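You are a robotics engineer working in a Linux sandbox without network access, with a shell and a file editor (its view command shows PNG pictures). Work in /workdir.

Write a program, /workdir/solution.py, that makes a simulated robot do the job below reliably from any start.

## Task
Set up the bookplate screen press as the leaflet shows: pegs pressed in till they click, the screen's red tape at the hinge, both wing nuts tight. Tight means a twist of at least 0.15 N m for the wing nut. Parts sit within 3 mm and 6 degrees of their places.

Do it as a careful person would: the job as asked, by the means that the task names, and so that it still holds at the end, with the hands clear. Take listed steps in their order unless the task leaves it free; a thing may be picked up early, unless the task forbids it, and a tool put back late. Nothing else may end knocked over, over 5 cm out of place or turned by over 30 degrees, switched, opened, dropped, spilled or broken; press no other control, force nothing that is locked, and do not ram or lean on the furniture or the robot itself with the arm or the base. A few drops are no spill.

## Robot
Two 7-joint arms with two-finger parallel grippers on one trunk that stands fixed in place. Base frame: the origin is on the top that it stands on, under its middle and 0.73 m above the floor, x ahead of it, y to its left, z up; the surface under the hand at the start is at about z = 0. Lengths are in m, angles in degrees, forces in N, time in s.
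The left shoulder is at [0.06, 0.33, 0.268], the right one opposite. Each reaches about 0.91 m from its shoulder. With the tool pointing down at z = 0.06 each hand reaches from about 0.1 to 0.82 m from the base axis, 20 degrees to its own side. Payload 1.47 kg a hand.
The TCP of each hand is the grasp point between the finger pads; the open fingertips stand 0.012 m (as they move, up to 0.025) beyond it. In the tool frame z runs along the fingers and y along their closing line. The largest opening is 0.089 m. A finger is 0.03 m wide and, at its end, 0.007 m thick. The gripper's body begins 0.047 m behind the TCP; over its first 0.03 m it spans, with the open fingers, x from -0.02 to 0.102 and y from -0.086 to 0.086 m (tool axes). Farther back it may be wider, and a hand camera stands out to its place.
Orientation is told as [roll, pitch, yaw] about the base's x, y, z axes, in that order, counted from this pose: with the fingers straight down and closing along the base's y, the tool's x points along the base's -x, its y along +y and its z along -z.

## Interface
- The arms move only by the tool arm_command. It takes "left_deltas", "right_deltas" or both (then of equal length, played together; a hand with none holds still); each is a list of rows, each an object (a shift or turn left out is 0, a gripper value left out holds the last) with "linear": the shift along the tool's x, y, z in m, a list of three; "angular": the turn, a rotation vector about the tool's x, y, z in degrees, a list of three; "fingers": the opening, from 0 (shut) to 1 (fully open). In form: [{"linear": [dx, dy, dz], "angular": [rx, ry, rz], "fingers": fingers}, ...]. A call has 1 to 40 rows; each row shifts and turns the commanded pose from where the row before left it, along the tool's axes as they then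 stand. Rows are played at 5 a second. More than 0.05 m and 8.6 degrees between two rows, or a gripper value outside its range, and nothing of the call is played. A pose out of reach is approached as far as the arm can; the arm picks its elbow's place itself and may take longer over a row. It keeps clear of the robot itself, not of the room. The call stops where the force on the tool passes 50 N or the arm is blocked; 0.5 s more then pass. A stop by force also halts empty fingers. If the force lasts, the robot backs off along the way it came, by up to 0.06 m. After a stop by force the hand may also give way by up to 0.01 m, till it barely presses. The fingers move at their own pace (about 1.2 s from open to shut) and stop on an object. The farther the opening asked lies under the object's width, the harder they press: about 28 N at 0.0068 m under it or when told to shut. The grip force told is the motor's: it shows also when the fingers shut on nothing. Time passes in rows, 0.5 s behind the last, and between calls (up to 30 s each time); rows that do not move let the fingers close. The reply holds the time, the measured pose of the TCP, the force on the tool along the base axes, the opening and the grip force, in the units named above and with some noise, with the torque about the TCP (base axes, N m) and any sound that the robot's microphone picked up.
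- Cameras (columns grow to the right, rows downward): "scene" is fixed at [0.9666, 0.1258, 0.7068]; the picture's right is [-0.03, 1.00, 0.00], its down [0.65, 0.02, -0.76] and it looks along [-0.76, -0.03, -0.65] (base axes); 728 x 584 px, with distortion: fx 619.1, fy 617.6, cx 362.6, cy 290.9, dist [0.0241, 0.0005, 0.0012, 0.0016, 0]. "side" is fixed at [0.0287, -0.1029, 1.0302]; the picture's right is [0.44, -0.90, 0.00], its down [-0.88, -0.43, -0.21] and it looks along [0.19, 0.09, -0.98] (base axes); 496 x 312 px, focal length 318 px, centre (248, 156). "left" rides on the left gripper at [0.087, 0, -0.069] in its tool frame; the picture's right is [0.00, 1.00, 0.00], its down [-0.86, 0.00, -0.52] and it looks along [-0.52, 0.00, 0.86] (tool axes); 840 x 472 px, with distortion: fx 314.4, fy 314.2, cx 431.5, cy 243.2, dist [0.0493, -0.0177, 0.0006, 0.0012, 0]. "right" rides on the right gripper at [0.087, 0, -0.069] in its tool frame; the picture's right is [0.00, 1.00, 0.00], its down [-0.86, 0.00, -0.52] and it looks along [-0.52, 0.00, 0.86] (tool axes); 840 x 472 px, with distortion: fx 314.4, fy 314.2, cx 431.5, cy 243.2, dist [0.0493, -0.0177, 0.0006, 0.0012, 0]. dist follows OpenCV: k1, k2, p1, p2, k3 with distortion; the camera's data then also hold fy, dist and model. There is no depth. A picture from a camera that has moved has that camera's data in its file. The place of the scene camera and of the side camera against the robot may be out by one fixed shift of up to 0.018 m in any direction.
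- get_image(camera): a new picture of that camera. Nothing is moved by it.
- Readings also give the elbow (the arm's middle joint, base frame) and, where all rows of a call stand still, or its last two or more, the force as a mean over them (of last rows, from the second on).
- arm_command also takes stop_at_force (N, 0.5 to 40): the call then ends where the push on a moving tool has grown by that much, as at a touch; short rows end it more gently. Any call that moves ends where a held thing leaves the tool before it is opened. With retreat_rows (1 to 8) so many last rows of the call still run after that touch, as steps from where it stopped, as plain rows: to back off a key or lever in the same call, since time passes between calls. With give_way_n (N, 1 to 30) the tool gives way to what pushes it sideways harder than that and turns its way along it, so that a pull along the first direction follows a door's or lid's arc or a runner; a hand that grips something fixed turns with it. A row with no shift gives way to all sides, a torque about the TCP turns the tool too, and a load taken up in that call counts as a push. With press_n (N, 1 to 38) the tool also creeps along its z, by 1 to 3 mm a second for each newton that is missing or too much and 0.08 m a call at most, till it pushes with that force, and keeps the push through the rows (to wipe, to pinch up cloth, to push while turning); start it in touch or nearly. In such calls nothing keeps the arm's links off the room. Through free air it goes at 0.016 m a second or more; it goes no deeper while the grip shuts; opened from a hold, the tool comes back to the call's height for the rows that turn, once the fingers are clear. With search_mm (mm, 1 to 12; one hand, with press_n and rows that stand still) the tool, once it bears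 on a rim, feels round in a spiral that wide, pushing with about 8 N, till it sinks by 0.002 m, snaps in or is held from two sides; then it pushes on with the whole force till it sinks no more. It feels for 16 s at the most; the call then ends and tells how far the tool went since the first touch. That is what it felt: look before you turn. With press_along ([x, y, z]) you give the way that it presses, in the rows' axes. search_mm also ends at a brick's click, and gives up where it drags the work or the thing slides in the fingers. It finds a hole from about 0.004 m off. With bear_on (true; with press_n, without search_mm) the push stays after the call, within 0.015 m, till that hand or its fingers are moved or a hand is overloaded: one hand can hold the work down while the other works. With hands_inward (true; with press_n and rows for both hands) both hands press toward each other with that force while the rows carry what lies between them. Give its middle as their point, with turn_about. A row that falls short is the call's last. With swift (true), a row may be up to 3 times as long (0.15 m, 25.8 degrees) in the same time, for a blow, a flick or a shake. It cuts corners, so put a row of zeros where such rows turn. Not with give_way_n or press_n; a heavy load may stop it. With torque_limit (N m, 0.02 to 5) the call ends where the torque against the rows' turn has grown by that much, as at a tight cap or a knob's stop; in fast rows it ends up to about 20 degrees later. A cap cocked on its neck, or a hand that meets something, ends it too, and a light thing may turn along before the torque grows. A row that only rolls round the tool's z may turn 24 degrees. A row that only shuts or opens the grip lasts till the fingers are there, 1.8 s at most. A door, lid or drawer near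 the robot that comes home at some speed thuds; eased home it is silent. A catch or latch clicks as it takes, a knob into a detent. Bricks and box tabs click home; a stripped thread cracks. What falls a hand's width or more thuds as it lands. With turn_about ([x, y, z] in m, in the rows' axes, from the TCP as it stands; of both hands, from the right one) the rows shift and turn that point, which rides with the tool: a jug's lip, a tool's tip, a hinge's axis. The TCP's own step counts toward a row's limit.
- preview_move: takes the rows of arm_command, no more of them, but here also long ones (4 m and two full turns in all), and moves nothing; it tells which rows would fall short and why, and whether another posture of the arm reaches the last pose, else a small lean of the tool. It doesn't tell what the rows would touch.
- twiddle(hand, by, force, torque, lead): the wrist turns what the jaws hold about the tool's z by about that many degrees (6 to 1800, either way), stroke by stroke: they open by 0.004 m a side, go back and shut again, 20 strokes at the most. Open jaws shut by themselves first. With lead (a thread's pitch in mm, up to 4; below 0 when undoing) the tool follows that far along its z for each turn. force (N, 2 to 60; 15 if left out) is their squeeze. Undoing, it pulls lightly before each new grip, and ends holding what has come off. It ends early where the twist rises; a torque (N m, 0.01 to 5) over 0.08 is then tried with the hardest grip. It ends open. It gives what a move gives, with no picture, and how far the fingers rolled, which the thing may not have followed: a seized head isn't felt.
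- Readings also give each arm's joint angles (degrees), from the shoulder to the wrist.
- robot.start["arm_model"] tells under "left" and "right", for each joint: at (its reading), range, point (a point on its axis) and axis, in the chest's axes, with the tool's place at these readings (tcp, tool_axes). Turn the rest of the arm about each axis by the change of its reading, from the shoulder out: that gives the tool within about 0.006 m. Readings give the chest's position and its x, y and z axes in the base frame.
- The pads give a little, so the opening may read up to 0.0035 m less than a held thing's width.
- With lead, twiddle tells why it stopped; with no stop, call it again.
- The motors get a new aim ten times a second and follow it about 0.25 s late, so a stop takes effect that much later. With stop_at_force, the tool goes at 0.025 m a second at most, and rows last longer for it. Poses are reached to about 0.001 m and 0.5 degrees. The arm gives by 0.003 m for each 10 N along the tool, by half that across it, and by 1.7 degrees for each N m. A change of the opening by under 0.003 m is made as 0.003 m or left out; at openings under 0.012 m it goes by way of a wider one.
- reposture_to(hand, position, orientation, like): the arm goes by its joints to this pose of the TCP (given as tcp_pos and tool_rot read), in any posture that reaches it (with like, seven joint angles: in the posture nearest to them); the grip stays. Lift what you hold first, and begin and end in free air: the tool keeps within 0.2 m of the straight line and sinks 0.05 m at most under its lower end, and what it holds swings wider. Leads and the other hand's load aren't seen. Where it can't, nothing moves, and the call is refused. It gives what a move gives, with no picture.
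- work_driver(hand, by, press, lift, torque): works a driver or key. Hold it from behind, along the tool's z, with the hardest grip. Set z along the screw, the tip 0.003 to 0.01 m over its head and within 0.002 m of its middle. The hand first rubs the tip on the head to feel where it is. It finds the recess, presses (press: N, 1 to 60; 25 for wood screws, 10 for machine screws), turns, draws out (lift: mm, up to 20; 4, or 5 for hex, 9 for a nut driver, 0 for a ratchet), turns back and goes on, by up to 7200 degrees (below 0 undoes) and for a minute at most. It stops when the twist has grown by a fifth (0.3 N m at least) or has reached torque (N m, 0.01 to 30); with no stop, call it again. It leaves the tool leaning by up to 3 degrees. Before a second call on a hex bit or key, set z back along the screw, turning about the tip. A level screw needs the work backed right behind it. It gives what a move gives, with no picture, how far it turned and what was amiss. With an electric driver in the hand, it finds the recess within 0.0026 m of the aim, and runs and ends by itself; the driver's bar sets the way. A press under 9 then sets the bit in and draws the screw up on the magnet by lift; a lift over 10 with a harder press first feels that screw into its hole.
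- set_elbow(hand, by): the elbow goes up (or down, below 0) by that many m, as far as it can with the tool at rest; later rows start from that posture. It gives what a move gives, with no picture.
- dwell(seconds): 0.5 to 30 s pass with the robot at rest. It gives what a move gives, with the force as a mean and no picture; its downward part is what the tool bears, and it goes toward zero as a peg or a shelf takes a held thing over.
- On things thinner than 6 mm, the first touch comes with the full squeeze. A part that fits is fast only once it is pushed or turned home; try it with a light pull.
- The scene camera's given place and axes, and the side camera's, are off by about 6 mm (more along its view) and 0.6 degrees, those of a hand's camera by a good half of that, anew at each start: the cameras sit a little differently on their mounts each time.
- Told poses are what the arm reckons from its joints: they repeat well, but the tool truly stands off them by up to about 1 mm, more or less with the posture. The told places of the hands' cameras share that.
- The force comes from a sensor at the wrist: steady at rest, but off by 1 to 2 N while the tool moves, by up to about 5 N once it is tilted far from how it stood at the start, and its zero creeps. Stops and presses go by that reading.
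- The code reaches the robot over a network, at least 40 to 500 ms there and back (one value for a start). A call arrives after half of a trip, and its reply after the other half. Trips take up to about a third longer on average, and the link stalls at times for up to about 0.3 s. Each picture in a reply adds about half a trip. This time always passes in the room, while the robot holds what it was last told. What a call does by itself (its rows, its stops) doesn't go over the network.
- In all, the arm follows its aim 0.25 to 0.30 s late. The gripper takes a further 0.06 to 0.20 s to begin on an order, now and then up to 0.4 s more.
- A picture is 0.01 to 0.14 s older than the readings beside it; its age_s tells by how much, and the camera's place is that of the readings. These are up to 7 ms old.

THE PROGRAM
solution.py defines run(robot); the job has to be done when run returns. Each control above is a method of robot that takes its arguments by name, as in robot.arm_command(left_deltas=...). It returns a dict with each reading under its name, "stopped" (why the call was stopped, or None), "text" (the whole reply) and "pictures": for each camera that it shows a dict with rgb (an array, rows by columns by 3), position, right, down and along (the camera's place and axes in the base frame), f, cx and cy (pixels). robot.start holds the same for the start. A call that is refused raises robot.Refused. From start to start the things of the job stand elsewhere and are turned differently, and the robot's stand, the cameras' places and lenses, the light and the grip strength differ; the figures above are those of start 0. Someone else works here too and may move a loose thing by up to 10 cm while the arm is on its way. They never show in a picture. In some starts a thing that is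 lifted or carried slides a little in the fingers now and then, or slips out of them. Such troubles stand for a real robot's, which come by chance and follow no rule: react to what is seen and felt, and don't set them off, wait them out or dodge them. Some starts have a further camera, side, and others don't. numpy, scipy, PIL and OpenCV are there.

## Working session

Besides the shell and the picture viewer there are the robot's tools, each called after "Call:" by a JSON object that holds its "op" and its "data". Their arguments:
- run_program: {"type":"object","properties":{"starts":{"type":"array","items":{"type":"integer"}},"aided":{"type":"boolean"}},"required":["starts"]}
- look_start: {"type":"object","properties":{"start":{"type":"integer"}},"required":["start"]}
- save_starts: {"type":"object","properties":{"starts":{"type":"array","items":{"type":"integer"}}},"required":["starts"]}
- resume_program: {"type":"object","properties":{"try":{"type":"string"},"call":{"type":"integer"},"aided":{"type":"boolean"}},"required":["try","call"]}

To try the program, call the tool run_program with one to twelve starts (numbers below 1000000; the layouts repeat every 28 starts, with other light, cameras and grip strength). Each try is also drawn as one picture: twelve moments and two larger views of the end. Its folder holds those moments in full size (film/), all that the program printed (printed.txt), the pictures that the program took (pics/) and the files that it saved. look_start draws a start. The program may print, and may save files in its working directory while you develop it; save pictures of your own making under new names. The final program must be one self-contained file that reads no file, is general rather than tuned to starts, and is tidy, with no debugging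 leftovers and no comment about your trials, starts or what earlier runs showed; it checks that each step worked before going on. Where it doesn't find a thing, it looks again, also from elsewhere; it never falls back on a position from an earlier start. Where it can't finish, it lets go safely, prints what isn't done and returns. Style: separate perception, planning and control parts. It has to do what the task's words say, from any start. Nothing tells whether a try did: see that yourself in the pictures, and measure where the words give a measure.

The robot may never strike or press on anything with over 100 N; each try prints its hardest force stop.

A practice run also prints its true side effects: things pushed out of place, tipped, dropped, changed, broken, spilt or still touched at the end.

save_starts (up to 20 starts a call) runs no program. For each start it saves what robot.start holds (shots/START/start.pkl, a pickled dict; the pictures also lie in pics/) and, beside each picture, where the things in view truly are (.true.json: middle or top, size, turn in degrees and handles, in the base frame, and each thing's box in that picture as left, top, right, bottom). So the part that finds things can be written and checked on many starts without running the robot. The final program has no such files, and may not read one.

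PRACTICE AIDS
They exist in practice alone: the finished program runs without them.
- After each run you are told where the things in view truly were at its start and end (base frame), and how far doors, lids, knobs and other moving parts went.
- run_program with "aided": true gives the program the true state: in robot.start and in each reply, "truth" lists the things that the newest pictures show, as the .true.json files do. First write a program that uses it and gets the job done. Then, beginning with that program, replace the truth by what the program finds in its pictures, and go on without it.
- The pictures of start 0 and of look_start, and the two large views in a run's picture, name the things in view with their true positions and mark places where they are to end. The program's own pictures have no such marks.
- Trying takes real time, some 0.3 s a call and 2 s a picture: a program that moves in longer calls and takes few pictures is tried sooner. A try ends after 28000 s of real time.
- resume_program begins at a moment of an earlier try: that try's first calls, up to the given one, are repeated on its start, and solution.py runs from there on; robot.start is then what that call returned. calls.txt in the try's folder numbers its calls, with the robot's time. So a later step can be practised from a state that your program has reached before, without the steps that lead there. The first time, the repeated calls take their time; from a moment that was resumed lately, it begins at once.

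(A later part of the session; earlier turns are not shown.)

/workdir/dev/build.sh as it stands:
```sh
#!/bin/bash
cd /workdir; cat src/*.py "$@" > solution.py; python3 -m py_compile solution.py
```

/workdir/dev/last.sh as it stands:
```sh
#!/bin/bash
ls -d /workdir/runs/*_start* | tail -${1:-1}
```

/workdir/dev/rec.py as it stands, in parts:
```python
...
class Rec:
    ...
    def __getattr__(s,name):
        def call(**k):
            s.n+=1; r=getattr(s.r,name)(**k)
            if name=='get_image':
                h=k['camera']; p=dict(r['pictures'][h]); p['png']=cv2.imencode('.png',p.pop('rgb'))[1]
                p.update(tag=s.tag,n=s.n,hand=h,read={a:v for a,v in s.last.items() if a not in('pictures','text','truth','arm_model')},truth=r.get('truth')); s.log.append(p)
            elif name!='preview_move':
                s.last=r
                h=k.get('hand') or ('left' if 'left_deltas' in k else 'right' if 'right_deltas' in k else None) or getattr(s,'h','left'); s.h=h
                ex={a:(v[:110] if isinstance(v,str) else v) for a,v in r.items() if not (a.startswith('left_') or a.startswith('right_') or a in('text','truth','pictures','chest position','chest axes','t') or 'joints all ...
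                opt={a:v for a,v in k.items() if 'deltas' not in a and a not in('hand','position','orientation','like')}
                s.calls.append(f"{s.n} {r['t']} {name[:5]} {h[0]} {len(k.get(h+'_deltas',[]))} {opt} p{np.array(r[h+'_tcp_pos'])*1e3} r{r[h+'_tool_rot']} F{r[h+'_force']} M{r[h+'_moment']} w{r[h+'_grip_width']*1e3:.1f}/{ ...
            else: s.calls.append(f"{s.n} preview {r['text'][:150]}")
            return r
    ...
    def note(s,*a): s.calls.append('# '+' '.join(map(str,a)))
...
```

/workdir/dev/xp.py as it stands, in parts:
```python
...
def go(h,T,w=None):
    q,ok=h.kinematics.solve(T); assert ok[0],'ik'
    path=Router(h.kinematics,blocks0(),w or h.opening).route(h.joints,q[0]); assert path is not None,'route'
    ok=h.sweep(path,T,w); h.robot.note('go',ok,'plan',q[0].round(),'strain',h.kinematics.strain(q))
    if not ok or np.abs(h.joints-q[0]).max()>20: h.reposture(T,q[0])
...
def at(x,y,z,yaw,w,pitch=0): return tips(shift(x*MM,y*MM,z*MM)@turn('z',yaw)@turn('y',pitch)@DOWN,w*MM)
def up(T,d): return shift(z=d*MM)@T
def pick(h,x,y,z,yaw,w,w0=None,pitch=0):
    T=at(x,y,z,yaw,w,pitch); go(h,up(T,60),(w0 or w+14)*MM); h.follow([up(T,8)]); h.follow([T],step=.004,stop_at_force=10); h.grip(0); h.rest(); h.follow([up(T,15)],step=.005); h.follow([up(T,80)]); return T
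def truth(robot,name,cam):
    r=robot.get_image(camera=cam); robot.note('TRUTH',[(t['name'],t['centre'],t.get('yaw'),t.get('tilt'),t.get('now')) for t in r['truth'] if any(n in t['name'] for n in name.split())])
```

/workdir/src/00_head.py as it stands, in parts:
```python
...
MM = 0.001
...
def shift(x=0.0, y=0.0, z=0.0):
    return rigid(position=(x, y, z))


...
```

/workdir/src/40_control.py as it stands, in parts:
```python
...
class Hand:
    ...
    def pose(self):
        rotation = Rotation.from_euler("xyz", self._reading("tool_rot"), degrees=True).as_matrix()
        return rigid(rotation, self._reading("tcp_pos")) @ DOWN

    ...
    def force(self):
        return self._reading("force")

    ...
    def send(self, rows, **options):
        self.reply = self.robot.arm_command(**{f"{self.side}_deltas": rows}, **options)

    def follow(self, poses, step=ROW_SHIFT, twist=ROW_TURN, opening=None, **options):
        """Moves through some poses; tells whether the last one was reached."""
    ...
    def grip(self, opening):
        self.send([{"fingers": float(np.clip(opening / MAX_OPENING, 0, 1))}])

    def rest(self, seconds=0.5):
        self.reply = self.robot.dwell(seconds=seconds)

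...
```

```bash
cd /workdir; cat > dev/tr.sh <<'E'
#!/bin/bash
# compact trace
d=${D:-$(/workdir/dev/last.sh)}
sed -e "s/arm_c //; s/ {}//g; s/q\[[^]]*\]//; s/'stops so far': [0-9]*//; s/the commanded pose is now the measured one//; s/, / /g; s/  */ /g" $d/trace.txt | grep -v '^# go True' | cut -c1-${W:-330}
E
chmod +x dev/tr.sh; dev/tr.sh
```

```text
1 4.6 l 20 p[249.7 480.4 216. ] r[-0.3 0.0 90.0] F[0.0 -0.5 -0.1] M[0.08 0.0 0.0] w88.9/0.1 
2 5.9 repos l 0 p[249.7 480. 215.7] r[-0.2 -0.2 89.9] F[-0.1 -0.2 0.2] M[0.03 -0.03 0.01] w88.9/0.0 
# PEG (372 105)
3 7.9 r 7 p[301.9 -48.9 101.2] r[-0.1 0.1 -30.1] F[0.1 0.0 0.1] M[0.01 -0.01 0.0] w28.1/0.0 
4 8.9 r 2 p[301.9 -49.1 49.3] r[-0.1 0.2 -30.0] F[0.0 0.0 0.1] M[0.0 0.01 0.0] w28.1/0.1 
5 9.9 r 2 {'stop_at_force': 10} p[301.8 -48.8 40.9] r[-0.1 0.2 -30.0] F[0.3 0.0 0.0] M[0.01 0.04 0.0] w28.1/0.0 
6 11.1 r 1 p[301.8 -48.8 40.9] r[-0.1 0.2 -30.0] F[0.2 0.0 0.1] M[0.01 0.04 0.0] w14.1/28.1 
7 12.2 dwell r 0 {'seconds': 0.5} p[301.8 -48.8 40.9] r[-0.1 0.2 -30.0] F[0.1 -0.1 0.1] M[0.02 0.02 0.0] w14.1/28.0 
8 13.4 r 3 p[301.8 -49.1 56.9] r[0.0 0.2 -30.0] F[0.1 0.1 0.1] M[-0.01 0.02 -0.01] w14.1/27.5 
9 14.4 r 2 p[301.9 -49.1 121.8] r[0.0 0.2 -30.0] F[0.4 0.3 0.1] M[-0.04 0.06 0.01] w14.1/27.8 
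10 15.4 dwell r 0 {'seconds': 0.5} p[301.7 -49.3 121.3] r[-0.1 0.2 -30.0] F[0.1 -0.1 0.1] M[0.03 0.01 0.0] w14.1/27.8 
12 17.3 r 5 p[371.7 105.5 97.4] r[0.2 -0.1 -0.1] F[0.0 0.1 0.1] M[-0.02 0.01 0.0] w14.1/28.0 
13 18.1 r 1 p[371.5 105.2 62.1] r[0.2 -0.1 -0.2] F[-0.1 -0.1 0.5] M[0.02 -0.01 0.01] w14.1/28.3 
14 19.2 dwell r 0 {'seconds': 0.5} p[372. 104.9 61.4] r[0.1 -0.1 -0.2] F[-0.1 -0.1 0.3] M[0.02 -0.01 0.0] w14.1/27.4 
16 20.5 r 3 {'stop_at_force': 4} p[372.1 105.1 56.7] r[0.1 -0.1 -0.2] F[-0.6 -0.9 3.0] M[-0.04 0.04 0.0] w14.1/28.1 
17 21.8 dwell r 0 {'seconds': 0.5} p[372.1 105.1 56.7] r[0.1 -0.1 -0.2] F[-0.7 -1.2 3.0] M[0.0 0.03 0.0] w14.1/27.7 
18 22.6 r 1 p[371.7 105.1 55.1] r[0.0 -0.1 -0.2] F[-0.2 -1.7 3.5] M[-0.04 0.03 0.0] w14.1/27.5 
19 23.4 r 1 p[371.7 104.8 54.4] r[0.1 -0.1 -0.2] F[-1.8 -2.6 6.2] M[-0.09 0.07 0.0] w14.1/27.7 
20 24.2 r 1 p[371.9 105.2 53.5] r[0.1 0.0 -0.2] F[-2.6 -3.6 8.7] M[-0.14 0.1 0.0] w14.1/28.1 
21 24.9 r 1 p[371.8 105. 52.5] r[0.0 0.0 -0.2] F[-2.6 -3.9 8.8] M[-0.13 0.12 0.0] w14.1/27.8 
22 25.7 r 1 p[371.8 105. 52.5] r[0.0 0.0 -0.2] F[-3.1 -4.6 10.4] M[-0.16 0.14 0.0] w14.1/27.9 
23 26.5 r 1 p[371.9 105.1 52.1] r[0.0 0.0 -0.2] F[-3.4 -5.2 11.9] M[-0.16 0.16 0.0] w14.1/28.1 
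24 27.3 r 1 p[371.9 105.1 51.8] r[0.0 0.0 -0.2] F[-4.2 -6.1 14.2] M[-0.2 0.17 0.0] w14.1/28.0 
25 28.1 r 1 p[371.9 105.1 51.8] r[0.0 0.0 -0.2] F[-4.3 -6.5 14.6] M[-0.19 0.18 0.0] w14.1/27.9 
26 28.9 r 1 p[372.4 105.2 51.4] r[0.0 0.0 -0.2] F[-4.1 -6.6 15.6] M[-0.21 0.16 0.0] w14.1/28.2 
27 29.6 r 1 p[372.6 105.2 51.3] r[0.0 -0.1 -0.2] F[-4.1 -7.4 17.9] M[-0.27 0.15 0.0] w14.1/28.4 
28 30.4 r 1 p[372.6 105.3 51.3] r[0.0 -0.1 -0.2] F[-4.7 -8.2 19.9] M[-0.3 0.17 -0.01] w14.1/28.2 
29 31.2 r 1 p[372.7 105.3 51.2] r[0.0 -0.2 -0.2] F[-5.3 -9.2 21.7] M[-0.3 0.15 -0.01] w14.1/27.4 
30 32.3 dwell r 0 {'seconds': 0.5} p[372.7 105.3 51.1] r[0.0 -0.2 -0.2] F[-5.2 -9.1 21.5] M[-0.31 0.16 0.0] w14.1/27.6 
32 33.2 r 1 p[372.7 105.3 51.1] r[0.1 -0.2 -0.2] F[-0.9 -3.2 8.3] M[-0.12 0.05 0.02] w14.1/27.7 
33 34.9 r 1 p[372.7 105.1 51. ] r[0.1 -0.1 -0.2] F[0.1 -0.1 0.4] M[0.01 0.01 0.0] w25.5/0.0 
34 35.6 r 1 p[371.8 104.8 72.5] r[0.1 -0.2 -0.2] F[0.2 -0.1 0.0] M[0.01 0.04 0.0] w25.5/0.0 
35 37.0 r 1 p[371.9 105.1 72.6] r[0.1 -0.2 -0.2] F[0.2 0.0 0.3] M[0.0 0.03 0.0] w0.0/22.7 
36 38.6 r 5 {'stop_at_force': 5} p[371.4 105.1 62.3] r[0.1 -0.1 -0.2] F[-0.3 -0.6 1.6] M[0.0 0.03 0.0] w0.0/23.3 {'stopped': 'stopped in row 5 (right hand): the force on the tool changed by as much as was asked; the commanded pose now l' 'stopped in row 5 (right hand)': "the force on the tool changed by as much as was asked; the
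37 39.7 dwell r 0 {'seconds': 0.5} p[371.5 105.1 62.3] r[0.1 -0.1 -0.2] F[-0.3 -0.3 1.2] M[0.01 0.02 0.0] w0.0/22.2 
38 42.3 r 10 {'press_n': 36} p[372.5 107.6 61.8] r[0.2 -0.2 -0.1] F[-9.5 -12.7 34.8] M[-0.41 0.37 -0.02] w0.0/22.3 
39 43.4 dwell r 0 {'seconds': 0.5} p[372.5 107.7 61.8] r[0.2 -0.2 -0.1] F[-9.4 -12.6 34.5] M[-0.4 0.36 -0.02] w0.0/21.9 
40 44.2 r 2 p[371.1 107.3 63.3] r[0.1 0.1 -0.1] F[0.3 -0.1 0.0] M[-0.01 0.06 0.0] w1.9/1.5 {'stopped': 'stopped in row 2 (right hand): the force on the tool passed its limit at 137 N (the readings are from after th' 'heard': 'snap' '1 the hardest at 137 N' 'stopped in row 2 (right hand)': 'the force on the tool passed its limit 
41 45.2 dwell r 0 {'seconds': 0.5} p[371.8 107.1 64.3] r[0.2 0.0 -0.1] F[0.3 0.0 0.3] M[-0.01 0.05 0.0] w0.0/0.0 {'1 the hardest at 137 N'}
# TRUTH [('yellow register peg' [0.372 0.105 0.022] -57.0 1 None) ('yellow register peg' [0.298 -0.093 0.016] -95.0 0 None) ('yellow register peg' [0.172 -0.217 0.007] -94.0 90 None) ('black rest peg' [0.254 -0.067 0.016] -95.0 0 None) ('black rest peg' [0.136 -0.044 0.008] 10.0 90 None)]
# PEG (372 155)
44 47.4 r 6 p[298.4 -92.7 101.9] r[-0.1 -0.2 -30.2] F[0.0 0.0 0.3] M[-0.01 0.0 0.0] w28.1/0.0 {'1 the hardest at 137 N'}
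45 48.4 r 2 p[298.6 -93.1 50.3] r[-0.2 -0.2 -30.1] F[0.5 0.2 1.0] M[-0.03 0.05 0.0] w28.1/0.1 {'1 the hardest at 137 N'}
46 49.4 r 2 {'stop_at_force': 10} p[298.6 -93.3 41.9] r[-0.2 -0.2 -30.1] F[0.1 0.2 0.3] M[-0.02 0.02 0.01] w28.1/0.0 {'1 the hardest at 137 N'}
47 50.8 r 1 p[298.8 -93. 42.4] r[0.1 -0.1 -30.0] F[0.2 0.0 0.9] M[0.0 0.03 0.01] w14.1/27.4 {'1 the hardest at 137 N'}
48 51.9 dwell r 0 {'seconds': 0.5} p[298.8 -93. 42.4] r[0.1 -0.1 -30.0] F[0.2 0.0 0.9] M[0.0 0.01 0.01] w14.1/27.4 {'1 the hardest at 137 N'}
49 53.0 r 3 p[298.4 -93.1 57. ] r[0.1 -0.1 -30.0] F[0.3 -0.1 0.1] M[0.02 0.05 0.0] w14.1/27.1 {'1 the hardest at 137 N'}
50 54.0 r 2 p[298.6 -92.6 122.6] r[0.1 -0.1 -30.0] F[0.2 0.0 0.3] M[0.0 0.02 -0.01] w14.1/27.2 {'1 the hardest at 137 N'}
51 55.1 dwell r 0 {'seconds': 0.5} p[298.6 -92.7 122.1] r[0.1 -0.1 -30.0] F[0.2 -0.1 0.1] M[0.01 0.02 0.0] w14.1/27.9 {'1 the hardest at 137 N'}
53 57.4 r 7 p[375. 155.3 98.4] r[0.1 0.0 -0.2] F[0.2 -0.2 0.3] M[0.04 0.03 0.0] w14.1/27.9 {'1 the hardest at 137 N'}
54 58.3 r 1 p[374.7 154.8 61.5] r[0.0 0.0 -0.1] F[0.2 -0.2 0.0] M[0.03 0.03 0.01] w14.1/27.8 {'1 the hardest at 137 N'}
55 59.4 dwell r 0 {'seconds': 0.5} p[374.8 154.9 62. ] r[0.0 0.0 -0.1] F[0.2 -0.2 0.1] M[0.02 0.03 0.01] w14.1/27.7 {'1 the hardest at 137 N'}
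57 61.0 r 3 {'stop_at_force': 4} p[374.8 155. 58.2] r[0.0 0.0 -0.1] F[0.1 -0.3 0.7] M[0.02 0.03 0.01] w14.1/27.6 {'stopped': 'stopped in row 3 (right hand): the force on the tool changed by as much as was asked; the commanded pose now l' '1 the hardest at 137 N' 'stopped in row 3 (right hand)': "the force on the tool changed by 
58 62.0 dwell r 0 {'seconds': 0.5} p[374.8 155.1 58.2] r[0.0 0.0 -0.1] F[0.0 -0.2 0.6] M[0.01 0.01 0.01] w14.1/27.2 {'1 the hardest at 137 N'}
59 69.1 r 5 {'press_n': 12 'search_mm': 4} p[370.1 155.7 53. ] r[-0.1 -0.6 -0.2] F[0.4 -0.1 1.0] M[0.04 0.04 0.0] w14.1/27.9 {'stopped': 'stopped in row 5 (right hand): it sank and bears again or is held from two sides; the commanded pose is now t' 'the right tool went since the first touch': [-0.0046 0.0008 -0.0055] '1 the hard
60 70.2 dwell r 0 {'seconds': 0.5} p[370.1 155.7 53. ] r[-0.1 -0.6 -0.2] F[0.5 -0.2 0.7] M[0.04 0.05 0.01] w14.1/27.7 {'1 the hardest at 137 N'}
61 70.9 r 1 p[370.4 155.7 53. ] r[-0.1 -0.1 -0.3] F[0.7 -0.1 0.4] M[0.07 0.03 0.0] w14.1/27.9 {'1 the hardest at 137 N'}
62 71.7 r 1 p[370.4 155.7 53. ] r[-0.1 -0.1 -0.2] F[-0.6 -1.9 4.4] M[-0.01 0.06 0.0] w14.1/27.9 {'1 the hardest at 137 N'}
63 72.5 r 1 p[370.4 155.8 53. ] r[-0.2 -0.1 -0.2] F[-1.7 -3.9 7.9] M[-0.07 0.1 0.0] w14.1/27.9 {'1 the hardest at 137 N'}
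64 73.3 r 1 p[370.4 155.8 53. ] r[-0.2 -0.1 -0.2] F[-2.2 -4.7 9.6] M[-0.11 0.13 0.0] w14.1/27.9 {'1 the hardest at 137 N'}
65 74.1 r 1 p[370.4 155.8 53. ] r[-0.3 -0.1 -0.2] F[-2.3 -4.7 9.8] M[-0.12 0.12 0.0] w14.1/28.1 {'1 the hardest at 137 N'}
66 74.9 r 1 p[370.4 155.9 52.8] r[-0.3 -0.1 -0.2] F[-2.7 -5.6 11.3] M[-0.13 0.15 0.0] w14.1/27.8 {'1 the hardest at 137 N'}
67 75.7 r 1 p[370.6 155.9 52.1] r[-0.3 -0.1 -0.2] F[-3.2 -6.3 12.6] M[-0.16 0.16 0.0] w14.1/28.0 {'1 the hardest at 137 N'}
68 76.5 r 1 p[370.6 155.9 51.7] r[-0.3 -0.1 -0.2] F[-3.9 -7.3 14.4] M[-0.19 0.17 0.0] w14.1/27.5 {'1 the hardest at 137 N'}
69 77.3 r 1 p[370.6 155.9 51.7] r[-0.3 -0.1 -0.2] F[-4.1 -7.5 15.0] M[-0.22 0.18 0.0] w14.1/27.8 {'1 the hardest at 137 N'}
70 78.0 r 1 p[370.7 156. 51.4] r[-0.3 -0.1 -0.3] F[-3.4 -8.1 16.4] M[-0.23 0.18 0.0] w14.1/28.0 {'1 the hardest at 137 N'}
71 78.8 r 1 p[370.7 156. 51.3] r[-0.3 -0.1 -0.3] F[-3.8 -8.6 18.2] M[-0.27 0.19 -0.01] w14.1/27.6 {'1 the hardest at 137 N'}
72 79.6 r 1 p[371.2 155.6 48.1] r[-0.2 -0.2 -0.3] F[-2.5 -7.3 14.6] M[-0.18 0.15 -0.01] w14.1/27.4 {'heard': 'snap' '1 the hardest at 137 N'}
73 80.7 dwell r 0 {'seconds': 0.5} p[371.2 155.6 48.1] r[-0.2 -0.2 -0.3] F[-2.8 -7.2 14.6] M[-0.17 0.14 -0.01] w14.1/27.9 {'1 the hardest at 137 N'}
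75 81.6 r 1 p[371.2 155.5 48.1] r[-0.1 -0.2 -0.3] F[1.6 -1.0 2.3] M[0.04 0.02 0.0] w14.1/28.4 {'1 the hardest at 137 N'}
76 82.8 r 1 p[369.9 155.6 47.3] r[-0.1 -0.2 0.2] F[0.2 -0.2 0.2] M[0.03 0.03 0.0] w25.5/0.1 {'1 the hardest at 137 N'}
77 83.7 r 1 p[370.2 155.2 72.8] r[-0.1 -0.2 0.2] F[0.3 -0.3 0.3] M[0.05 0.04 0.0] w25.5/0.1 {'1 the hardest at 137 N'}
78 84.9 r 1 p[370.1 155.1 72.7] r[-0.1 -0.2 0.2] F[0.2 -0.4 0.2] M[0.05 0.04 0.0] w0.0/22.8 {'1 the hardest at 137 N'}
79 86.8 r 5 {'stop_at_force': 5} p[372.7 155.3 57.9] r[-0.1 -0.2 0.2] F[-0.1 -0.9 1.2] M[0.03 0.03 0.01] w0.0/22.8 {'stopped': 'stopped in row 5 (right hand): the force on the tool changed by as much as was asked; the commanded pose now l' '1 the hardest at 137 N' 'stopped in row 5 (right hand)': "the force on the tool changed b
80 87.9 dwell r 0 {'seconds': 0.5} p[371.7 155.1 57.9] r[-0.1 -0.2 0.2] F[0.3 -0.7 0.6] M[0.05 0.03 0.0] w0.0/22.2 {'1 the hardest at 137 N'}
81 90.5 r 10 {'press_n': 36} p[372.5 156.5 57.6] r[-0.1 -0.2 0.2] F[-10.1 -18.0 37.0] M[-0.45 0.4 0.01] w0.0/21.7 {'1 the hardest at 137 N'}
82 91.6 dwell r 0 {'seconds': 0.5} p[372.6 156.5 57.6] r[-0.1 -0.2 0.2] F[-10.1 -17.9 37.0] M[-0.45 0.4 0.01] w0.0/21.9 {'1 the hardest at 137 N'}
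83 93.1 r 2 p[371.9 153.2 96.9] r[0.1 0.1 -0.2] F[0.3 -0.2 0.3] M[0.03 0.05 0.01] w49.8/0.1 {'1 the hardest at 137 N'}
84 94.2 dwell r 0 {'seconds': 0.5} p[371.9 153.3 96.8] r[0.1 0.1 -0.2] F[0.3 -0.2 0.3] M[0.02 0.04 0.01] w49.8/0.0 {'1 the hardest at 137 N'}
# TRUTH [('yellow register peg' [0.372 0.105 0.022] -57.0 0 None) ('yellow register peg' [0.372 0.155 0.022] -67.0 2 None) ('yellow register peg' [0.172 -0.217 0.007] -94.0 90 None) ('black rest peg' [0.254 -0.067 0.016] -95.0 0 None) ('black rest peg' [0.136 -0.044 0.008] 10.0 90 None)]
# PEG (270 62)
87 96.6 r 7 p[253.1 -68.2 80. ] r[0.1 0.1 -30.1] F[0.2 -0.1 0.4] M[0.0 0.02 0.01] w29.6/0.0 {'1 the hardest at 137 N'}
88 97.8 r 2 p[252.4 -67.3 38.8] r[-0.3 0.1 -30.2] F[-0.4 -0.7 3.6] M[0.06 -0.02 0.01] w29.6/0.0 {'stopped': 'stopped in row 2 (right hand): the force on the tool passed its limit at 67 N (the readings are from after the' '2 the hardest at 137 N' 'stopped in row 2 (right hand)': 'the force on the tool passed its limit at 67 N (th
89 98.6 r 1 {'stop_at_force': 10} p[254.2 -66.5 40.8] r[0.3 0.0 -30.2] F[0.3 -0.2 0.4] M[0.03 0.04 0.01] w29.6/0.0 {'2 the hardest at 137 N'}
90 99.9 r 1 p[254.2 -66.6 40.7] r[0.3 0.0 -29.7] F[0.4 -0.2 0.4] M[0.02 0.04 0.01] w15.2/28.2 {'2 the hardest at 137 N'}
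91 101.0 dwell r 0 {'seconds': 0.5} p[254.2 -66.6 40.7] r[0.3 0.0 -29.7] F[0.4 -0.3 0.4] M[0.03 0.05 0.01] w15.2/28.0 {'2 the hardest at 137 N'}
92 102.2 r 3 p[253.8 -67.1 55.7] r[0.3 0.0 -29.7] F[0.2 -0.1 0.3] M[0.01 0.03 0.0] w15.2/27.8 {'2 the hardest at 137 N'}
93 103.2 r 2 p[253.7 -66.6 121.5] r[0.0 0.1 -29.7] F[0.4 0.0 0.4] M[0.0 0.05 0.01] w15.2/27.8 {'2 the hardest at 137 N'}
94 104.2 dwell r 0 {'seconds': 0.5} p[253.9 -66.6 121.2] r[0.0 0.1 -29.8] F[0.3 -0.1 0.2] M[0.01 0.03 0.01] w15.2/28.2 {'2 the hardest at 137 N'}
96 106.4 r 7 p[271.1 62.9 97.2] r[0.0 0.2 0.3] F[0.2 -0.4 0.7] M[0.07 0.02 0.01] w15.2/28.2 {'2 the hardest at 137 N'}
97 107.2 r 1 p[271. 63.3 61.7] r[0.1 0.1 0.1] F[0.3 0.0 0.3] M[0.0 0.04 0.0] w15.6/27.5 {'2 the hardest at 137 N'}
98 108.2 dwell r 0 {'seconds': 0.5} p[270.6 62.8 61.4] r[0.0 0.2 0.2] F[0.4 -0.3 0.4] M[0.04 0.05 0.0] w16.0/28.1 {'2 the hardest at 137 N'}
100 109.9 r 3 {'stop_at_force': 4} p[271.6 62.6 56.8] r[0.0 0.2 0.2] F[0.5 -0.4 0.8] M[0.04 0.06 0.0] w16.0/27.9 {'stopped': 'stopped in row 3 (right hand): the force on the tool changed by as much as was asked; the commanded pose now l' '2 the hardest at 137 N' 'stopped in row 3 (right hand)': "the force on the tool changed by 
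101 111.0 dwell r 0 {'seconds': 0.5} p[271.6 62.6 56.8] r[0.0 0.2 0.2] F[0.4 -0.4 0.7] M[0.05 0.05 0.0] w16.0/28.2 {'2 the hardest at 137 N'}
102 123.3 r 5 {'press_n': 12 'search_mm': 4} p[267.5 62.7 52.2] r[-0.9 -0.3 -0.7] F[1.0 -0.6 1.1] M[0.03 0.1 0.01] w16.0/27.7 {'stopped': 'stopped in row 5 (right hand): it sank and bears again or is held from two sides; the commanded pose is now t' 'the right tool went since the first touch': [-0.0039 0.0002 -0.0045] '2 the har
103 124.4 dwell r 0 {'seconds': 0.5} p[267.5 62.7 52.2] r[-0.9 -0.3 -0.7] F[0.8 -0.5 0.8] M[0.02 0.09 0.02] w16.0/27.7 {'2 the hardest at 137 N'}
104 125.2 r 1 p[267.7 62.4 52.4] r[0.0 -0.2 -0.2] F[1.4 0.0 -1.6] M[0.0 0.06 0.01] w16.0/27.7 {'2 the hardest at 137 N'}
105 125.9 r 1 p[267.7 62.6 52.4] r[-0.2 -0.2 -0.3] F[-0.1 -3.9 3.4] M[-0.12 0.08 -0.01] w16.0/27.9 {'2 the hardest at 137 N'}
106 126.7 r 1 p[267.7 62.6 52.4] r[-0.2 -0.2 -0.3] F[-1.3 -6.0 8.1] M[-0.22 0.12 -0.02] w16.0/28.4 {'2 the hardest at 137 N'}
107 127.6 r 1 p[267.7 62.7 52.4] r[-0.3 -0.2 -0.3] F[-1.8 -7.1 10.4] M[-0.26 0.13 -0.02] w16.0/27.6 {'2 the hardest at 137 N'}
108 128.4 r 1 p[267.7 62.8 52.4] r[-0.3 -0.2 -0.3] F[-2.4 -8.1 12.5] M[-0.28 0.14 -0.01] w16.0/27.5 {'2 the hardest at 137 N'}
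109 129.2 r 1 p[267.7 62.7 52.3] r[-0.2 -0.2 -0.2] F[-2.6 -7.2 13.7] M[-0.25 0.14 -0.01] w16.0/27.8 {'2 the hardest at 137 N'}
110 130.0 r 1 p[267.8 62.8 52.1] r[-0.4 -0.2 -0.3] F[-3.4 -10.0 16.7] M[-0.34 0.17 -0.02] w16.0/28.1 {'2 the hardest at 137 N'}
111 130.8 r 1 p[267.8 62.7 51.9] r[-0.2 -0.2 -0.2] F[-3.2 -8.5 16.3] M[-0.28 0.18 -0.01] w16.0/27.7 {'2 the hardest at 137 N'}
112 131.5 r 1 p[267.6 62.7 51.7] r[-0.2 -0.2 -0.2] F[-3.6 -9.0 18.1] M[-0.32 0.19 -0.01] w16.0/28.1 {'2 the hardest at 137 N'}
113 132.3 r 1 p[267.7 62.8 51.5] r[-0.2 -0.2 -0.2] F[-4.2 -9.9 20.3] M[-0.35 0.2 -0.02] w16.0/28.0 {'2 the hardest at 137 N'}
114 133.1 r 1 p[267.9 62.6 51. ] r[-0.2 -0.2 -0.2] F[-4.2 -10.6 21.8] M[-0.37 0.21 -0.01] w16.0/27.3 {'2 the hardest at 137 N'}
115 133.9 r 1 p[268. 62.6 50.6] r[-0.3 -0.2 -0.2] F[-4.4 -10.8 22.0] M[-0.36 0.2 -0.02] w16.0/27.4 {'2 the hardest at 137 N'}
116 135.0 dwell r 0 {'seconds': 0.5} p[268.3 62.7 50.3] r[-0.2 -0.2 -0.2] F[-4.2 -10.5 21.6] M[-0.36 0.19 -0.01] w16.0/27.8 {'2 the hardest at 137 N'}
118 135.9 r 1 p[268.3 62.6 50.3] r[0.0 -0.3 -0.3] F[0.6 -4.0 6.5] M[-0.11 0.08 0.01] w16.0/27.2 {'2 the hardest at 137 N'}
119 137.3 r 1 p[268.3 62.5 50.3] r[0.0 -0.2 -0.2] F[0.3 -0.1 0.6] M[0.02 0.03 0.01] w25.5/0.0 {'2 the hardest at 137 N'}
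120 138.1 r 1 p[267.7 62.4 72.3] r[0.1 -0.2 -0.2] F[0.2 -0.2 0.5] M[0.02 0.04 0.0] w25.5/0.1 {'2 the hardest at 137 N'}
121 139.5 r 1 p[267.6 62.8 72.4] r[0.1 -0.2 -0.2] F[0.3 -0.2 0.5] M[0.02 0.04 0.0] w0.0/22.6 {'2 the hardest at 137 N'}
122 141.2 r 5 {'stop_at_force': 5} p[269.8 63. 63.2] r[0.1 -0.2 -0.2] F[-0.1 0.3 1.1] M[0.04 0.02 0.0] w0.0/23.2 {'stopped': 'stopped in row 5 (right hand): the force on the tool changed by as much as was asked; the commanded pose now l' '2 the hardest at 137 N' 'stopped in row 5 (right hand)': "the force on the tool changed by 
123 142.2 dwell r 0 {'seconds': 0.5} p[268.5 62.9 63.2] r[0.1 -0.2 -0.2] F[0.3 -0.3 0.9] M[0.01 0.03 0.0] w0.0/22.7 {'2 the hardest at 137 N'}
124 144.8 r 10 {'press_n': 36} p[270.2 65. 62.5] r[0.1 -0.2 -0.3] F[-6.0 -12.2 35.6] M[-0.39 0.34 -0.02] w0.0/22.9 {'2 the hardest at 137 N'}
125 145.9 dwell r 0 {'seconds': 0.5} p[270.2 65. 62.4] r[0.1 -0.2 -0.3] F[-6.0 -12.1 35.5] M[-0.4 0.33 -0.02] w0.0/22.6 {'2 the hardest at 137 N'}
126 146.9 r 2 p[268.6 59.4 101.3] r[-0.1 0.0 0.2] F[0.2 -0.2 0.6] M[0.03 0.03 0.01] w42.6/0.1 {'2 the hardest at 137 N'}
127 148.0 dwell r 0 {'seconds': 0.5} p[268.7 59.6 101.3] r[-0.2 0.1 0.1] F[0.2 -0.1 0.6] M[0.02 0.03 0.01] w49.0/0.0 {'2 the hardest at 137 N'}
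# TRUTH [('yellow register peg' [0.372 0.105 0.022] -57.0 0 None) ('yellow register peg' [0.372 0.155 0.022] -67.0 1 None) ('yellow register peg' [0.172 -0.217 0.007] -94.0 90 None) ('black rest peg' [0.27 0.063 0.026] -66.0 4 None) ('black rest peg' [0.136 -0.044 0.008] 10.0 90 None)]
```

```bash
cd /workdir
sed -i "s/ex={a:(v\[:110\]/ex={a:(v[-60:]/; s/a in('text','truth','pictures','chest position','chest axes','t')/a.startswith('stopped in') or a in('text','truth','pictures','chest position','chest axes','t','stops so far')/" dev/rec.py
cat > dev/e1.py <<'E'
def push(h,limit,steps=25,dz=1.2,gain=.25,ff=.5):
    d=h.kinematics.base[:2]-h.pose[:2,3]; d/=np.linalg.norm(d)
    for k in range(steps):
        f=h.force; lat=gain*f[:2]+(ff*dz*d if f[2]>2 else 0)
        h.follow([shift(*lat*MM,-dz*MM)@h.aim])
        if 'heard' in h.reply or h.force[2]>limit: break
def main(robot,L,R):
    go(L,at(250,480,200,90,80))
    for (src,dst,w,off) in (((302,-49),(372,105),14,0),((298,-93),(372,155),14,1),((254,-67),(270,62),16,0)):
        robot.note('PEG',dst)
        pick(R,*src,16,-30,w)
        T=at(dst[0]+off,dst[1],22,0,w)
        go(R,up(T,50)); R.follow([up(T,14)])
        ok=R.follow([up(T,8)],step=.002,stop_at_force=4)
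        if not ok:
            R.send([{}]*5,press_n=12,search_mm=4); R.aim=R.pose; R.rest(); T[:2,3]=R.pose[:2,3]
        push(R,30)
        R.follow([R.pose]); A=R.aim
        if off==0:
          for d in((0,0,-4),(3,0,-4),(-3,0,-4),(0,3,-4),(0,-3,-4),(0,0,-4),(0,0,-8),(0,0,0),(0,0,2),(0,0,0)): robot.note(d); R.follow([shift(*np.array(d)*MM)@A])
        R.grip(.026); R.follow([up(T,60)]); truth(robot,'peg','right')
E
dev/build.sh dev/rec.py dev/xp.py dev/e1.py
```

```text
(no output)
```

Call:
{"op": "run_program", "data": {"starts": [0], "aided": true}}

```text
start 0: the program ran to its end; ended at 141 s after 108 calls; force stops 0; side effects: none; picture: runs/011_start0/film.png
truly, at the start (base frame, m): teal platen middle [0.218, 0.487, 0.006], turned -98.0 degrees; bookplate screen middle [0.411, 0.36, 0.01], turned -90.0 degrees; red clamp jaw middle [0.102, 0.18, 0.005], turned -146.0 degrees; white spacer middle [0.499, -0.184, 0.005], turned -28.0 degrees; red clamp jaw middle [0.19, 0.162, 0.005], turned -69.0 degrees; white spacer middle [0.194, 0.081, 0.005], turned 175.0 degrees; small squeegee middle [0.384, -0.07, 0.026], turned -94.0 degrees; yellow register peg middle [0.302, -0.049, 0.016], turned -95.0 degrees; yellow register peg middle [0.298, -0.093, 0.016], turned -95.0 degrees; yellow register peg middle [0.172, -0.217, 0.007], turned -94.0 degrees; black rest peg middle [0.254, -0.067, 0.016], turned -95.0 degrees; black rest peg middle [0.136, -0.044, 0.008], turned 10.0 degrees; wing nut middle [0.483, -0.033, 0.01], turned -74.0 degrees; wing nut middle [0.405, -0.156, 0.007], turned -163.0 degrees; hinge bar middle [0.427, 0.13, 0.034], turned to -0.0 degrees (shut 0.0, open 70.0); leaflet middle [0.625, 0.13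, 0.133], turned -92.0 degrees
truly, at the end (base frame, m): teal platen middle [0.218, 0.487, 0.006], turned -98.0 degrees; bookplate screen middle [0.411, 0.36, 0.01], turned -90.0 degrees; red clamp jaw middle [0.102, 0.18, 0.005], turned -146.0 degrees; white spacer middle [0.499, -0.184, 0.005], turned -28.0 degrees; red clamp jaw middle [0.19, 0.162, 0.005], turned -69.0 degrees; white spacer middle [0.194, 0.081, 0.005], turned 175.0 degrees; small squeegee middle [0.384, -0.07, 0.026], turned -94.0 degrees; yellow register peg middle [0.375, 0.102, 0.022], turned -58.0 degrees; yellow register peg middle [0.364, 0.152, 0.027], turned -88.0 degrees; yellow register peg middle [0.172, -0.217, 0.007], turned -94.0 degrees; black rest peg middle [0.274, 0.056, 0.023], turned -61.0 degrees; black rest peg middle [0.136, -0.044, 0.008], turned 10.0 degrees; wing nut middle [0.483, -0.033, 0.01], turned -74.0 degrees; wing nut middle [0.405, -0.156, 0.007], turned -163.0 degrees; screen press board middle [0.359, 0.116, 0.02], turned -88.0 degrees; hinge bar middle [0.429, 0.128, 0.034], turned to -0.0 degrees (shut 0.0, open 70.0)
truly, parts that move: hinge bar turns from 0 (shut) to 70 (open) degrees: -0 at the start, -0 to -0 on the way, -0 at the end
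```

```bash
cd /workdir; W=200 dev/tr.sh | sed 's/ r\[[^]]*\]//; s/ M\[[^]]*\]//'
```

```text
1 4.6 l 20 p[249.9 480.2 215.7] F[0.1 -0.2 -0.2] w88.9/0.1 
2 6.0 repos l 0 p[249.7 480.1 215.7] F[0.0 -0.3 0.2] w88.9/0.1 
# PEG (372 105)
3 8.0 r 7 p[301.5 -48.6 101.5] F[0.0 -0.1 0.3] w28.1/0.1 
4 8.9 r 2 p[302.2 -49.5 48.9] F[0.1 0.0 0.1] w28.1/0.1 
5 9.9 r 2 {'stop_at_force': 10} p[302. -48.7 41.4] F[0.0 -0.1 0.1] w28.1/0.0 
6 11.3 r 1 p[301.8 -48.8 41. ] F[0.1 0.1 0.1] w14.1/27.8 
7 12.4 dwell r 0 {'seconds': 0.5} p[301.9 -48.8 41.1] F[0.0 -0.1 0.2] w14.1/27.6 
8 13.6 r 3 p[301.6 -49. 55.9] F[-0.1 -0.1 0.1] w14.1/28.2 
9 14.6 r 2 p[301.8 -49.5 121.2] F[0.1 0.2 0.3] w14.1/28.1 
10 16.2 r 5 p[371.8 105.5 96.7] F[0.1 0.0 0.1] w14.1/28.0 
11 16.9 r 1 p[371.3 105.6 61.6] F[0.4 0.0 0.1] w14.1/27.6 
12 18.4 r 3 {'stop_at_force': 4} p[372.1 105.2 56.8] F[-0.5 -0.7 0.7] w14.1/28.0 {'stopped': "ose now lies on the row's line as far along as the tool got"}
13 35.6 r 5 {'press_n': 12 'search_mm': 4} p[371.1 103.4 51.4] F[0.1 -1.0 13.3] w14.1/27.9 {'the right tool went since the first touch': [-0.001 -0.0019 -0.0056]}
14 36.7 dwell r 0 {'seconds': 0.5} p[371.1 103.5 51.4] F[0.2 -1.0 13.3] w14.1/28.1 
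15 37.5 r 1 p[371.1 103.5 51.3] F[-0.3 -0.5 14.6] w14.1/27.9 
16 38.3 r 1 p[371.1 103.5 51.3] F[-1.0 -1.3 16.6] w14.1/27.9 
17 39.1 r 1 p[371. 103.4 51.1] F[0.3 0.0 17.4] w14.1/28.2 
18 39.9 r 1 p[371. 103.3 50.9] F[0.2 1.0 18.4] w14.1/28.3 
19 40.6 r 1 p[371. 103.4 50.5] F[-0.2 0.6 20.1] w14.1/28.6 
20 41.4 r 1 p[370.9 103.5 50.2] F[0.5 0.0 21.6] w14.1/28.4 
21 42.2 r 1 p[370.8 103.5 46.4] F[1.9 3.3 17.0] w14.1/27.9 {'heard': 'snap'}
22 43.0 r 1 p[370.8 103.6 46.4] F[-0.1 -1.0 14.0] w14.1/27.9 
# (0 0 -4)
23 43.8 r 1 p[370.8 103.8 46.3] F[-2.5 -4.2 21.6] w14.1/27.7 
# (3 0 -4)
24 44.5 r 1 p[371. 103.9 46.2] F[-7.3 -6.0 23.9] w14.1/27.6 
# (-3 0 -4)
25 45.3 r 1 p[370.7 103.8 46.2] F[1.6 -3.3 19.8] w14.1/27.7 
# (0 3 -4)
26 46.1 r 1 p[370.8 104.1 46.1] F[-4.0 -10.0 24.3] w14.1/27.7 
# (0 -3 -4)
27 46.9 r 1 p[370.7 103.7 46. ] F[-1.4 0.2 19.1] w14.1/28.0 
# (0 0 -4)
28 47.7 r 1 p[370.8 103.9 46. ] F[-2.7 -4.7 21.7] w14.1/27.6 
# (0 0 -8)
29 48.5 r 1 p[371.3 103.9 45.4] F[-4.4 -7.4 28.8] w14.1/27.8 
# (0 0 0)
30 49.2 r 1 p[371.3 103.9 45.4] F[1.1 0.6 12.1] w14.1/28.0 
# (0 0 2)
31 50.0 r 1 p[371.3 103.8 45.5] F[0.5 -0.4 11.4] w14.1/28.2 
# (0 0 0)
32 50.8 r 1 p[371.3 103.8 45.5] F[2.0 1.7 9.7] w14.1/27.8 
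33 52.4 r 1 p[371.2 103.8 45.5] F[-0.1 0.1 0.7] w25.5/0.0 
34 53.4 r 2 p[369.3 100.9 97.7] F[0.3 -0.2 0.3] w25.5/0.1 
# TRUTH [('yellow register peg' [0.372 0.104 0.022] -60.0 0 None) ('yellow register peg' [0.298 -0.093 0.016] -95.0 0 None) ('yellow register peg' [0.172 -0.217 0.007] -94.0 90 None) ('black rest peg'
# PEG (372 155)
36 55.6 r 6 p[294.9 -95.6 94.8] F[0.2 0.0 0.1] w28.9/0.1 
37 56.6 r 2 p[295.3 -95.7 42.2] F[0.0 -0.2 -0.1] w28.9/0.1 
38 57.9 r 2 {'stop_at_force': 10} p[295.1 -95.2 39.2] F[0.0 -1.7 4.1] w20.9/0.0 {'stopped': "ose now lies on the row's line as far along as the tool got"}
39 59.3 r 1 p[295. -95.1 39.5] F[0.5 0.6 1.1] w14.1/27.8 
40 60.4 dwell r 0 {'seconds': 0.5} p[295. -95.1 39.5] F[0.5 0.6 1.0] w14.1/27.7 
41 61.8 r 4 p[298.3 -93.8 55.7] F[0.2 -0.1 0.1] w14.1/28.0 
42 62.8 r 2 p[297.9 -93.5 120.7] F[-0.2 -0.2 0.0] w14.1/28.1 
43 65.5 r 7 p[374.3 154.1 95.8] F[0.3 -0.1 0.2] w14.1/27.4 
44 67.1 r 1 p[373.7 154.6 59.1] F[0.2 -0.3 0.2] w14.1/27.4 
45 68.3 r 3 {'stop_at_force': 4} p[374.1 154.9 55.3] F[-0.2 -0.7 2.8] w14.1/27.8 
46 69.1 r 1 p[374.1 154.9 55.3] F[-1.2 -0.9 5.7] w14.1/27.8 
47 69.9 r 1 p[374. 154.8 55.3] F[0.5 1.1 6.0] w14.1/27.7 
48 70.7 r 1 p[374. 154.8 55.3] F[0.0 0.3 7.7] w14.1/28.1 
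49 71.4 r 1 p[374. 154.8 55.3] F[-0.5 -0.5 9.5] w14.1/28.0 
50 72.2 r 1 p[373.9 154.7 55.3] F[0.2 0.1 11.9] w14.1/27.8 
51 73.0 r 1 p[373.9 154.7 55.3] F[-0.3 -0.7 13.6] w14.1/27.5 
52 73.8 r 1 p[373.8 154.5 55.3] F[0.8 0.4 14.2] w14.1/28.2 
53 74.6 r 1 p[373.8 154.5 55.3] F[0.3 -0.3 16.0] w14.1/27.6 
54 75.4 r 1 p[373.8 154.5 55.3] F[0.0 0.5 17.2] w14.1/28.3 
55 76.2 r 1 p[373.8 154.5 55.3] F[-0.5 -0.3 18.9] w14.1/27.8 
56 76.9 r 1 p[373.7 154.4 55.2] F[0.0 0.2 20.8] w14.1/28.0 
57 77.7 r 1 p[373.7 154.5 55.2] F[-0.5 -0.5 22.6] w14.1/27.7 
58 78.5 r 1 p[373.6 154.4 55.2] F[0.8 0.9 22.7] w14.1/27.7 
59 79.3 r 1 p[373.6 154.4 55.2] F[0.5 0.2 24.4] w14.1/28.0 
60 80.1 r 1 p[373.7 154.4 54.8] F[0.6 1.4 24.9] w14.1/27.5 
61 80.9 r 1 p[373.8 154.4 54.2] F[0.0 0.9 26.3] w14.1/27.6 
62 81.7 r 1 p[373.6 154.1 52.4] F[1.4 1.4 24.6] w14.1/28.1 
63 82.5 r 1 p[373.7 154.1 52.1] F[-0.3 0.3 26.9] w13.7/27.6 
64 83.3 r 1 p[373.4 154.2 51.7] F[0.9 1.7 27.1] w13.7/28.0 
65 84.0 r 1 p[373.3 154.1 50.5] F[0.9 1.7 27.4] w13.7/27.8 
66 84.8 r 1 p[373.5 154.2 49.2] F[0.9 1.7 27.4] w13.7/27.4 
67 85.7 r 1 p[373.4 154.2 48. ] F[0.9 1.6 27.5] w13.7/27.6 
68 86.4 r 1 p[373.1 154.1 46.8] F[0.9 1.7 27.5] w13.7/28.2 
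69 87.2 r 1 p[373.4 154.1 45.8] F[0.6 1.8 27.6] w13.7/28.0 
70 88.0 r 1 p[373.5 154.1 45.4] F[0.5 0.9 28.9] w13.7/28.4 
71 88.8 r 1 p[373.7 154.2 45.4] F[-1.5 0.0 4.2] w13.7/28.3 
72 91.2 r 1 p[373.6 154.4 45.2] F[0.2 -0.1 1.5] w26.2/0.1 
73 92.3 r 2 p[374.6 154.3 104.9] F[0.3 -0.4 0.4] w26.2/0.0 
# TRUTH [('yellow register peg' [0.372 0.104 0.022] -60.0 0 None) ('yellow register peg' [0.362 0.155 0.027] -90.0 90 None) ('yellow register peg' [0.172 -0.217 0.007] -94.0 90 None) ('black rest peg'
# PEG (270 62)
75 94.6 r 8 p[254. -67.5 101.2] F[0.2 -0.2 0.4] w30.4/0.0 
76 95.7 r 2 p[254.3 -67.9 48.9] F[0.2 -0.4 0.4] w30.4/0.1 
77 96.7 r 2 {'stop_at_force': 10} p[253.8 -67.7 40.9] F[0.0 -0.6 0.4] w30.4/0.2 
78 98.1 r 1 p[253.7 -67.7 40.8] F[0.3 -0.2 0.3] w15.2/27.7 
79 99.2 dwell r 0 {'seconds': 0.5} p[253.7 -67.7 40.8] F[0.3 -0.1 0.4] w15.2/27.9 
80 100.4 r 3 p[254.1 -67.6 56.8] F[0.3 -0.3 0.3] w15.2/27.5 
81 101.4 r 2 p[254. -67.3 121.2] F[0.7 0.0 0.4] w15.2/27.9 
82 103.4 r 7 p[270.4 62.2 96.5] F[0.1 -0.2 0.2] w15.2/28.0 
83 104.2 r 1 p[270.5 61.7 60.5] F[0.4 -0.3 0.1] w15.6/27.8 
84 105.6 r 3 {'stop_at_force': 4} p[270.1 61.3 56.4] F[0.1 -0.6 0.4] w16.0/27.5 {'stopped': "ose now lies on the row's line as far along as the tool got"}
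85 122.8 r 5 {'press_n': 12 'search_mm': 4} p[272.2 55.6 51.2] F[5.8 -2.5 9.6] w16.0/27.6 {'the right tool went since the first touch': [0.0021 -0.0056 -0.0054]}
86 123.8 dwell r 0 {'seconds': 0.5} p[272.1 55.6 51.2] F[5.8 -2.4 9.5] w16.0/27.7 
87 124.6 r 1 p[272.2 55.5 51.1] F[3.8 -0.3 10.6] w16.0/27.9 
88 125.4 r 1 p[272.2 55.5 51.1] F[3.2 -1.2 12.8] w16.0/28.1 
89 126.2 r 1 p[272.3 55.4 51.1] F[1.1 -0.6 14.8] w16.0/28.5 
90 127.0 r 1 p[272.3 55.3 51. ] F[0.5 0.1 16.2] w16.0/28.2 
91 127.8 r 1 p[272.3 55.4 50.8] F[0.1 -0.5 18.0] w16.0/27.9 
92 128.6 r 1 p[272.2 55.2 50.7] F[0.9 0.1 18.8] w16.0/27.8 
93 129.3 r 1 p[272. 55.3 50.2] F[0.3 -0.9 21.5] w16.0/27.0 
94 130.1 r 1 p[272.1 55.3 47.1] F[2.0 3.4 15.4] w16.0/27.5 {'heard': 'snap'}
95 130.9 r 1 p[272.1 55.3 46.9] F[7.6 -1.2 6.4] w16.0/28.0 
# (0 0 -4)
96 131.7 r 1 p[272. 55.4 46.9] F[5.2 -5.2 16.0] w16.0/28.4 
# (3 0 -4)
97 132.6 r 1 p[272.2 55.5 46.8] F[0.4 -4.7 16.6] w16.0/27.7 
# (-3 0 -4)
98 133.4 r 1 p[272. 55.5 46.7] F[10.0 -4.4 14.2] w16.0/28.2 
# (0 3 -4)
99 134.1 r 1 p[272.1 55.7 46.7] F[4.8 -9.1 17.9] w16.0/27.9 
# (0 -3 -4)
100 134.9 r 1 p[272.1 55.2 46.7] F[5.5 1.9 12.5] w16.0/27.7 
# (0 0 -4)
101 135.7 r 1 p[272.1 55.4 46.7] F[5.1 -3.1 15.0] w16.0/28.5 
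# (0 0 -8)
102 136.5 r 1 p[272.1 55.5 46.6] F[2.7 -7.3 24.3] w16.0/28.0 
# (0 0 0)
103 137.3 r 1 p[272.1 55.4 46.6] F[7.3 0.5 5.8] w16.0/27.9 
# (0 0 2)
104 138.1 r 1 p[272.1 55.5 46.6] F[8.3 1.0 1.9] w16.0/28.0 
# (0 0 0)
105 138.9 r 1 p[272.1 55.5 46.6] F[7.2 -1.2 6.7] w16.0/28.4 
106 140.3 r 1 p[272.1 55.4 46.4] F[0.2 -0.3 0.5] w25.5/0.2 
107 141.3 r 2 p[267.2 55.1 102.7] F[0.3 -0.3 0.3] w25.5/0.1 
# TRUTH [('yellow register peg' [0.375 0.102 0.022] -58.0 0 None) ('yellow register peg' [0.364 0.152 0.027] -88.0 90 None) ('yellow register peg' [0.172 -0.217 0.007] -94.0 90 None) ('black rest peg'
```

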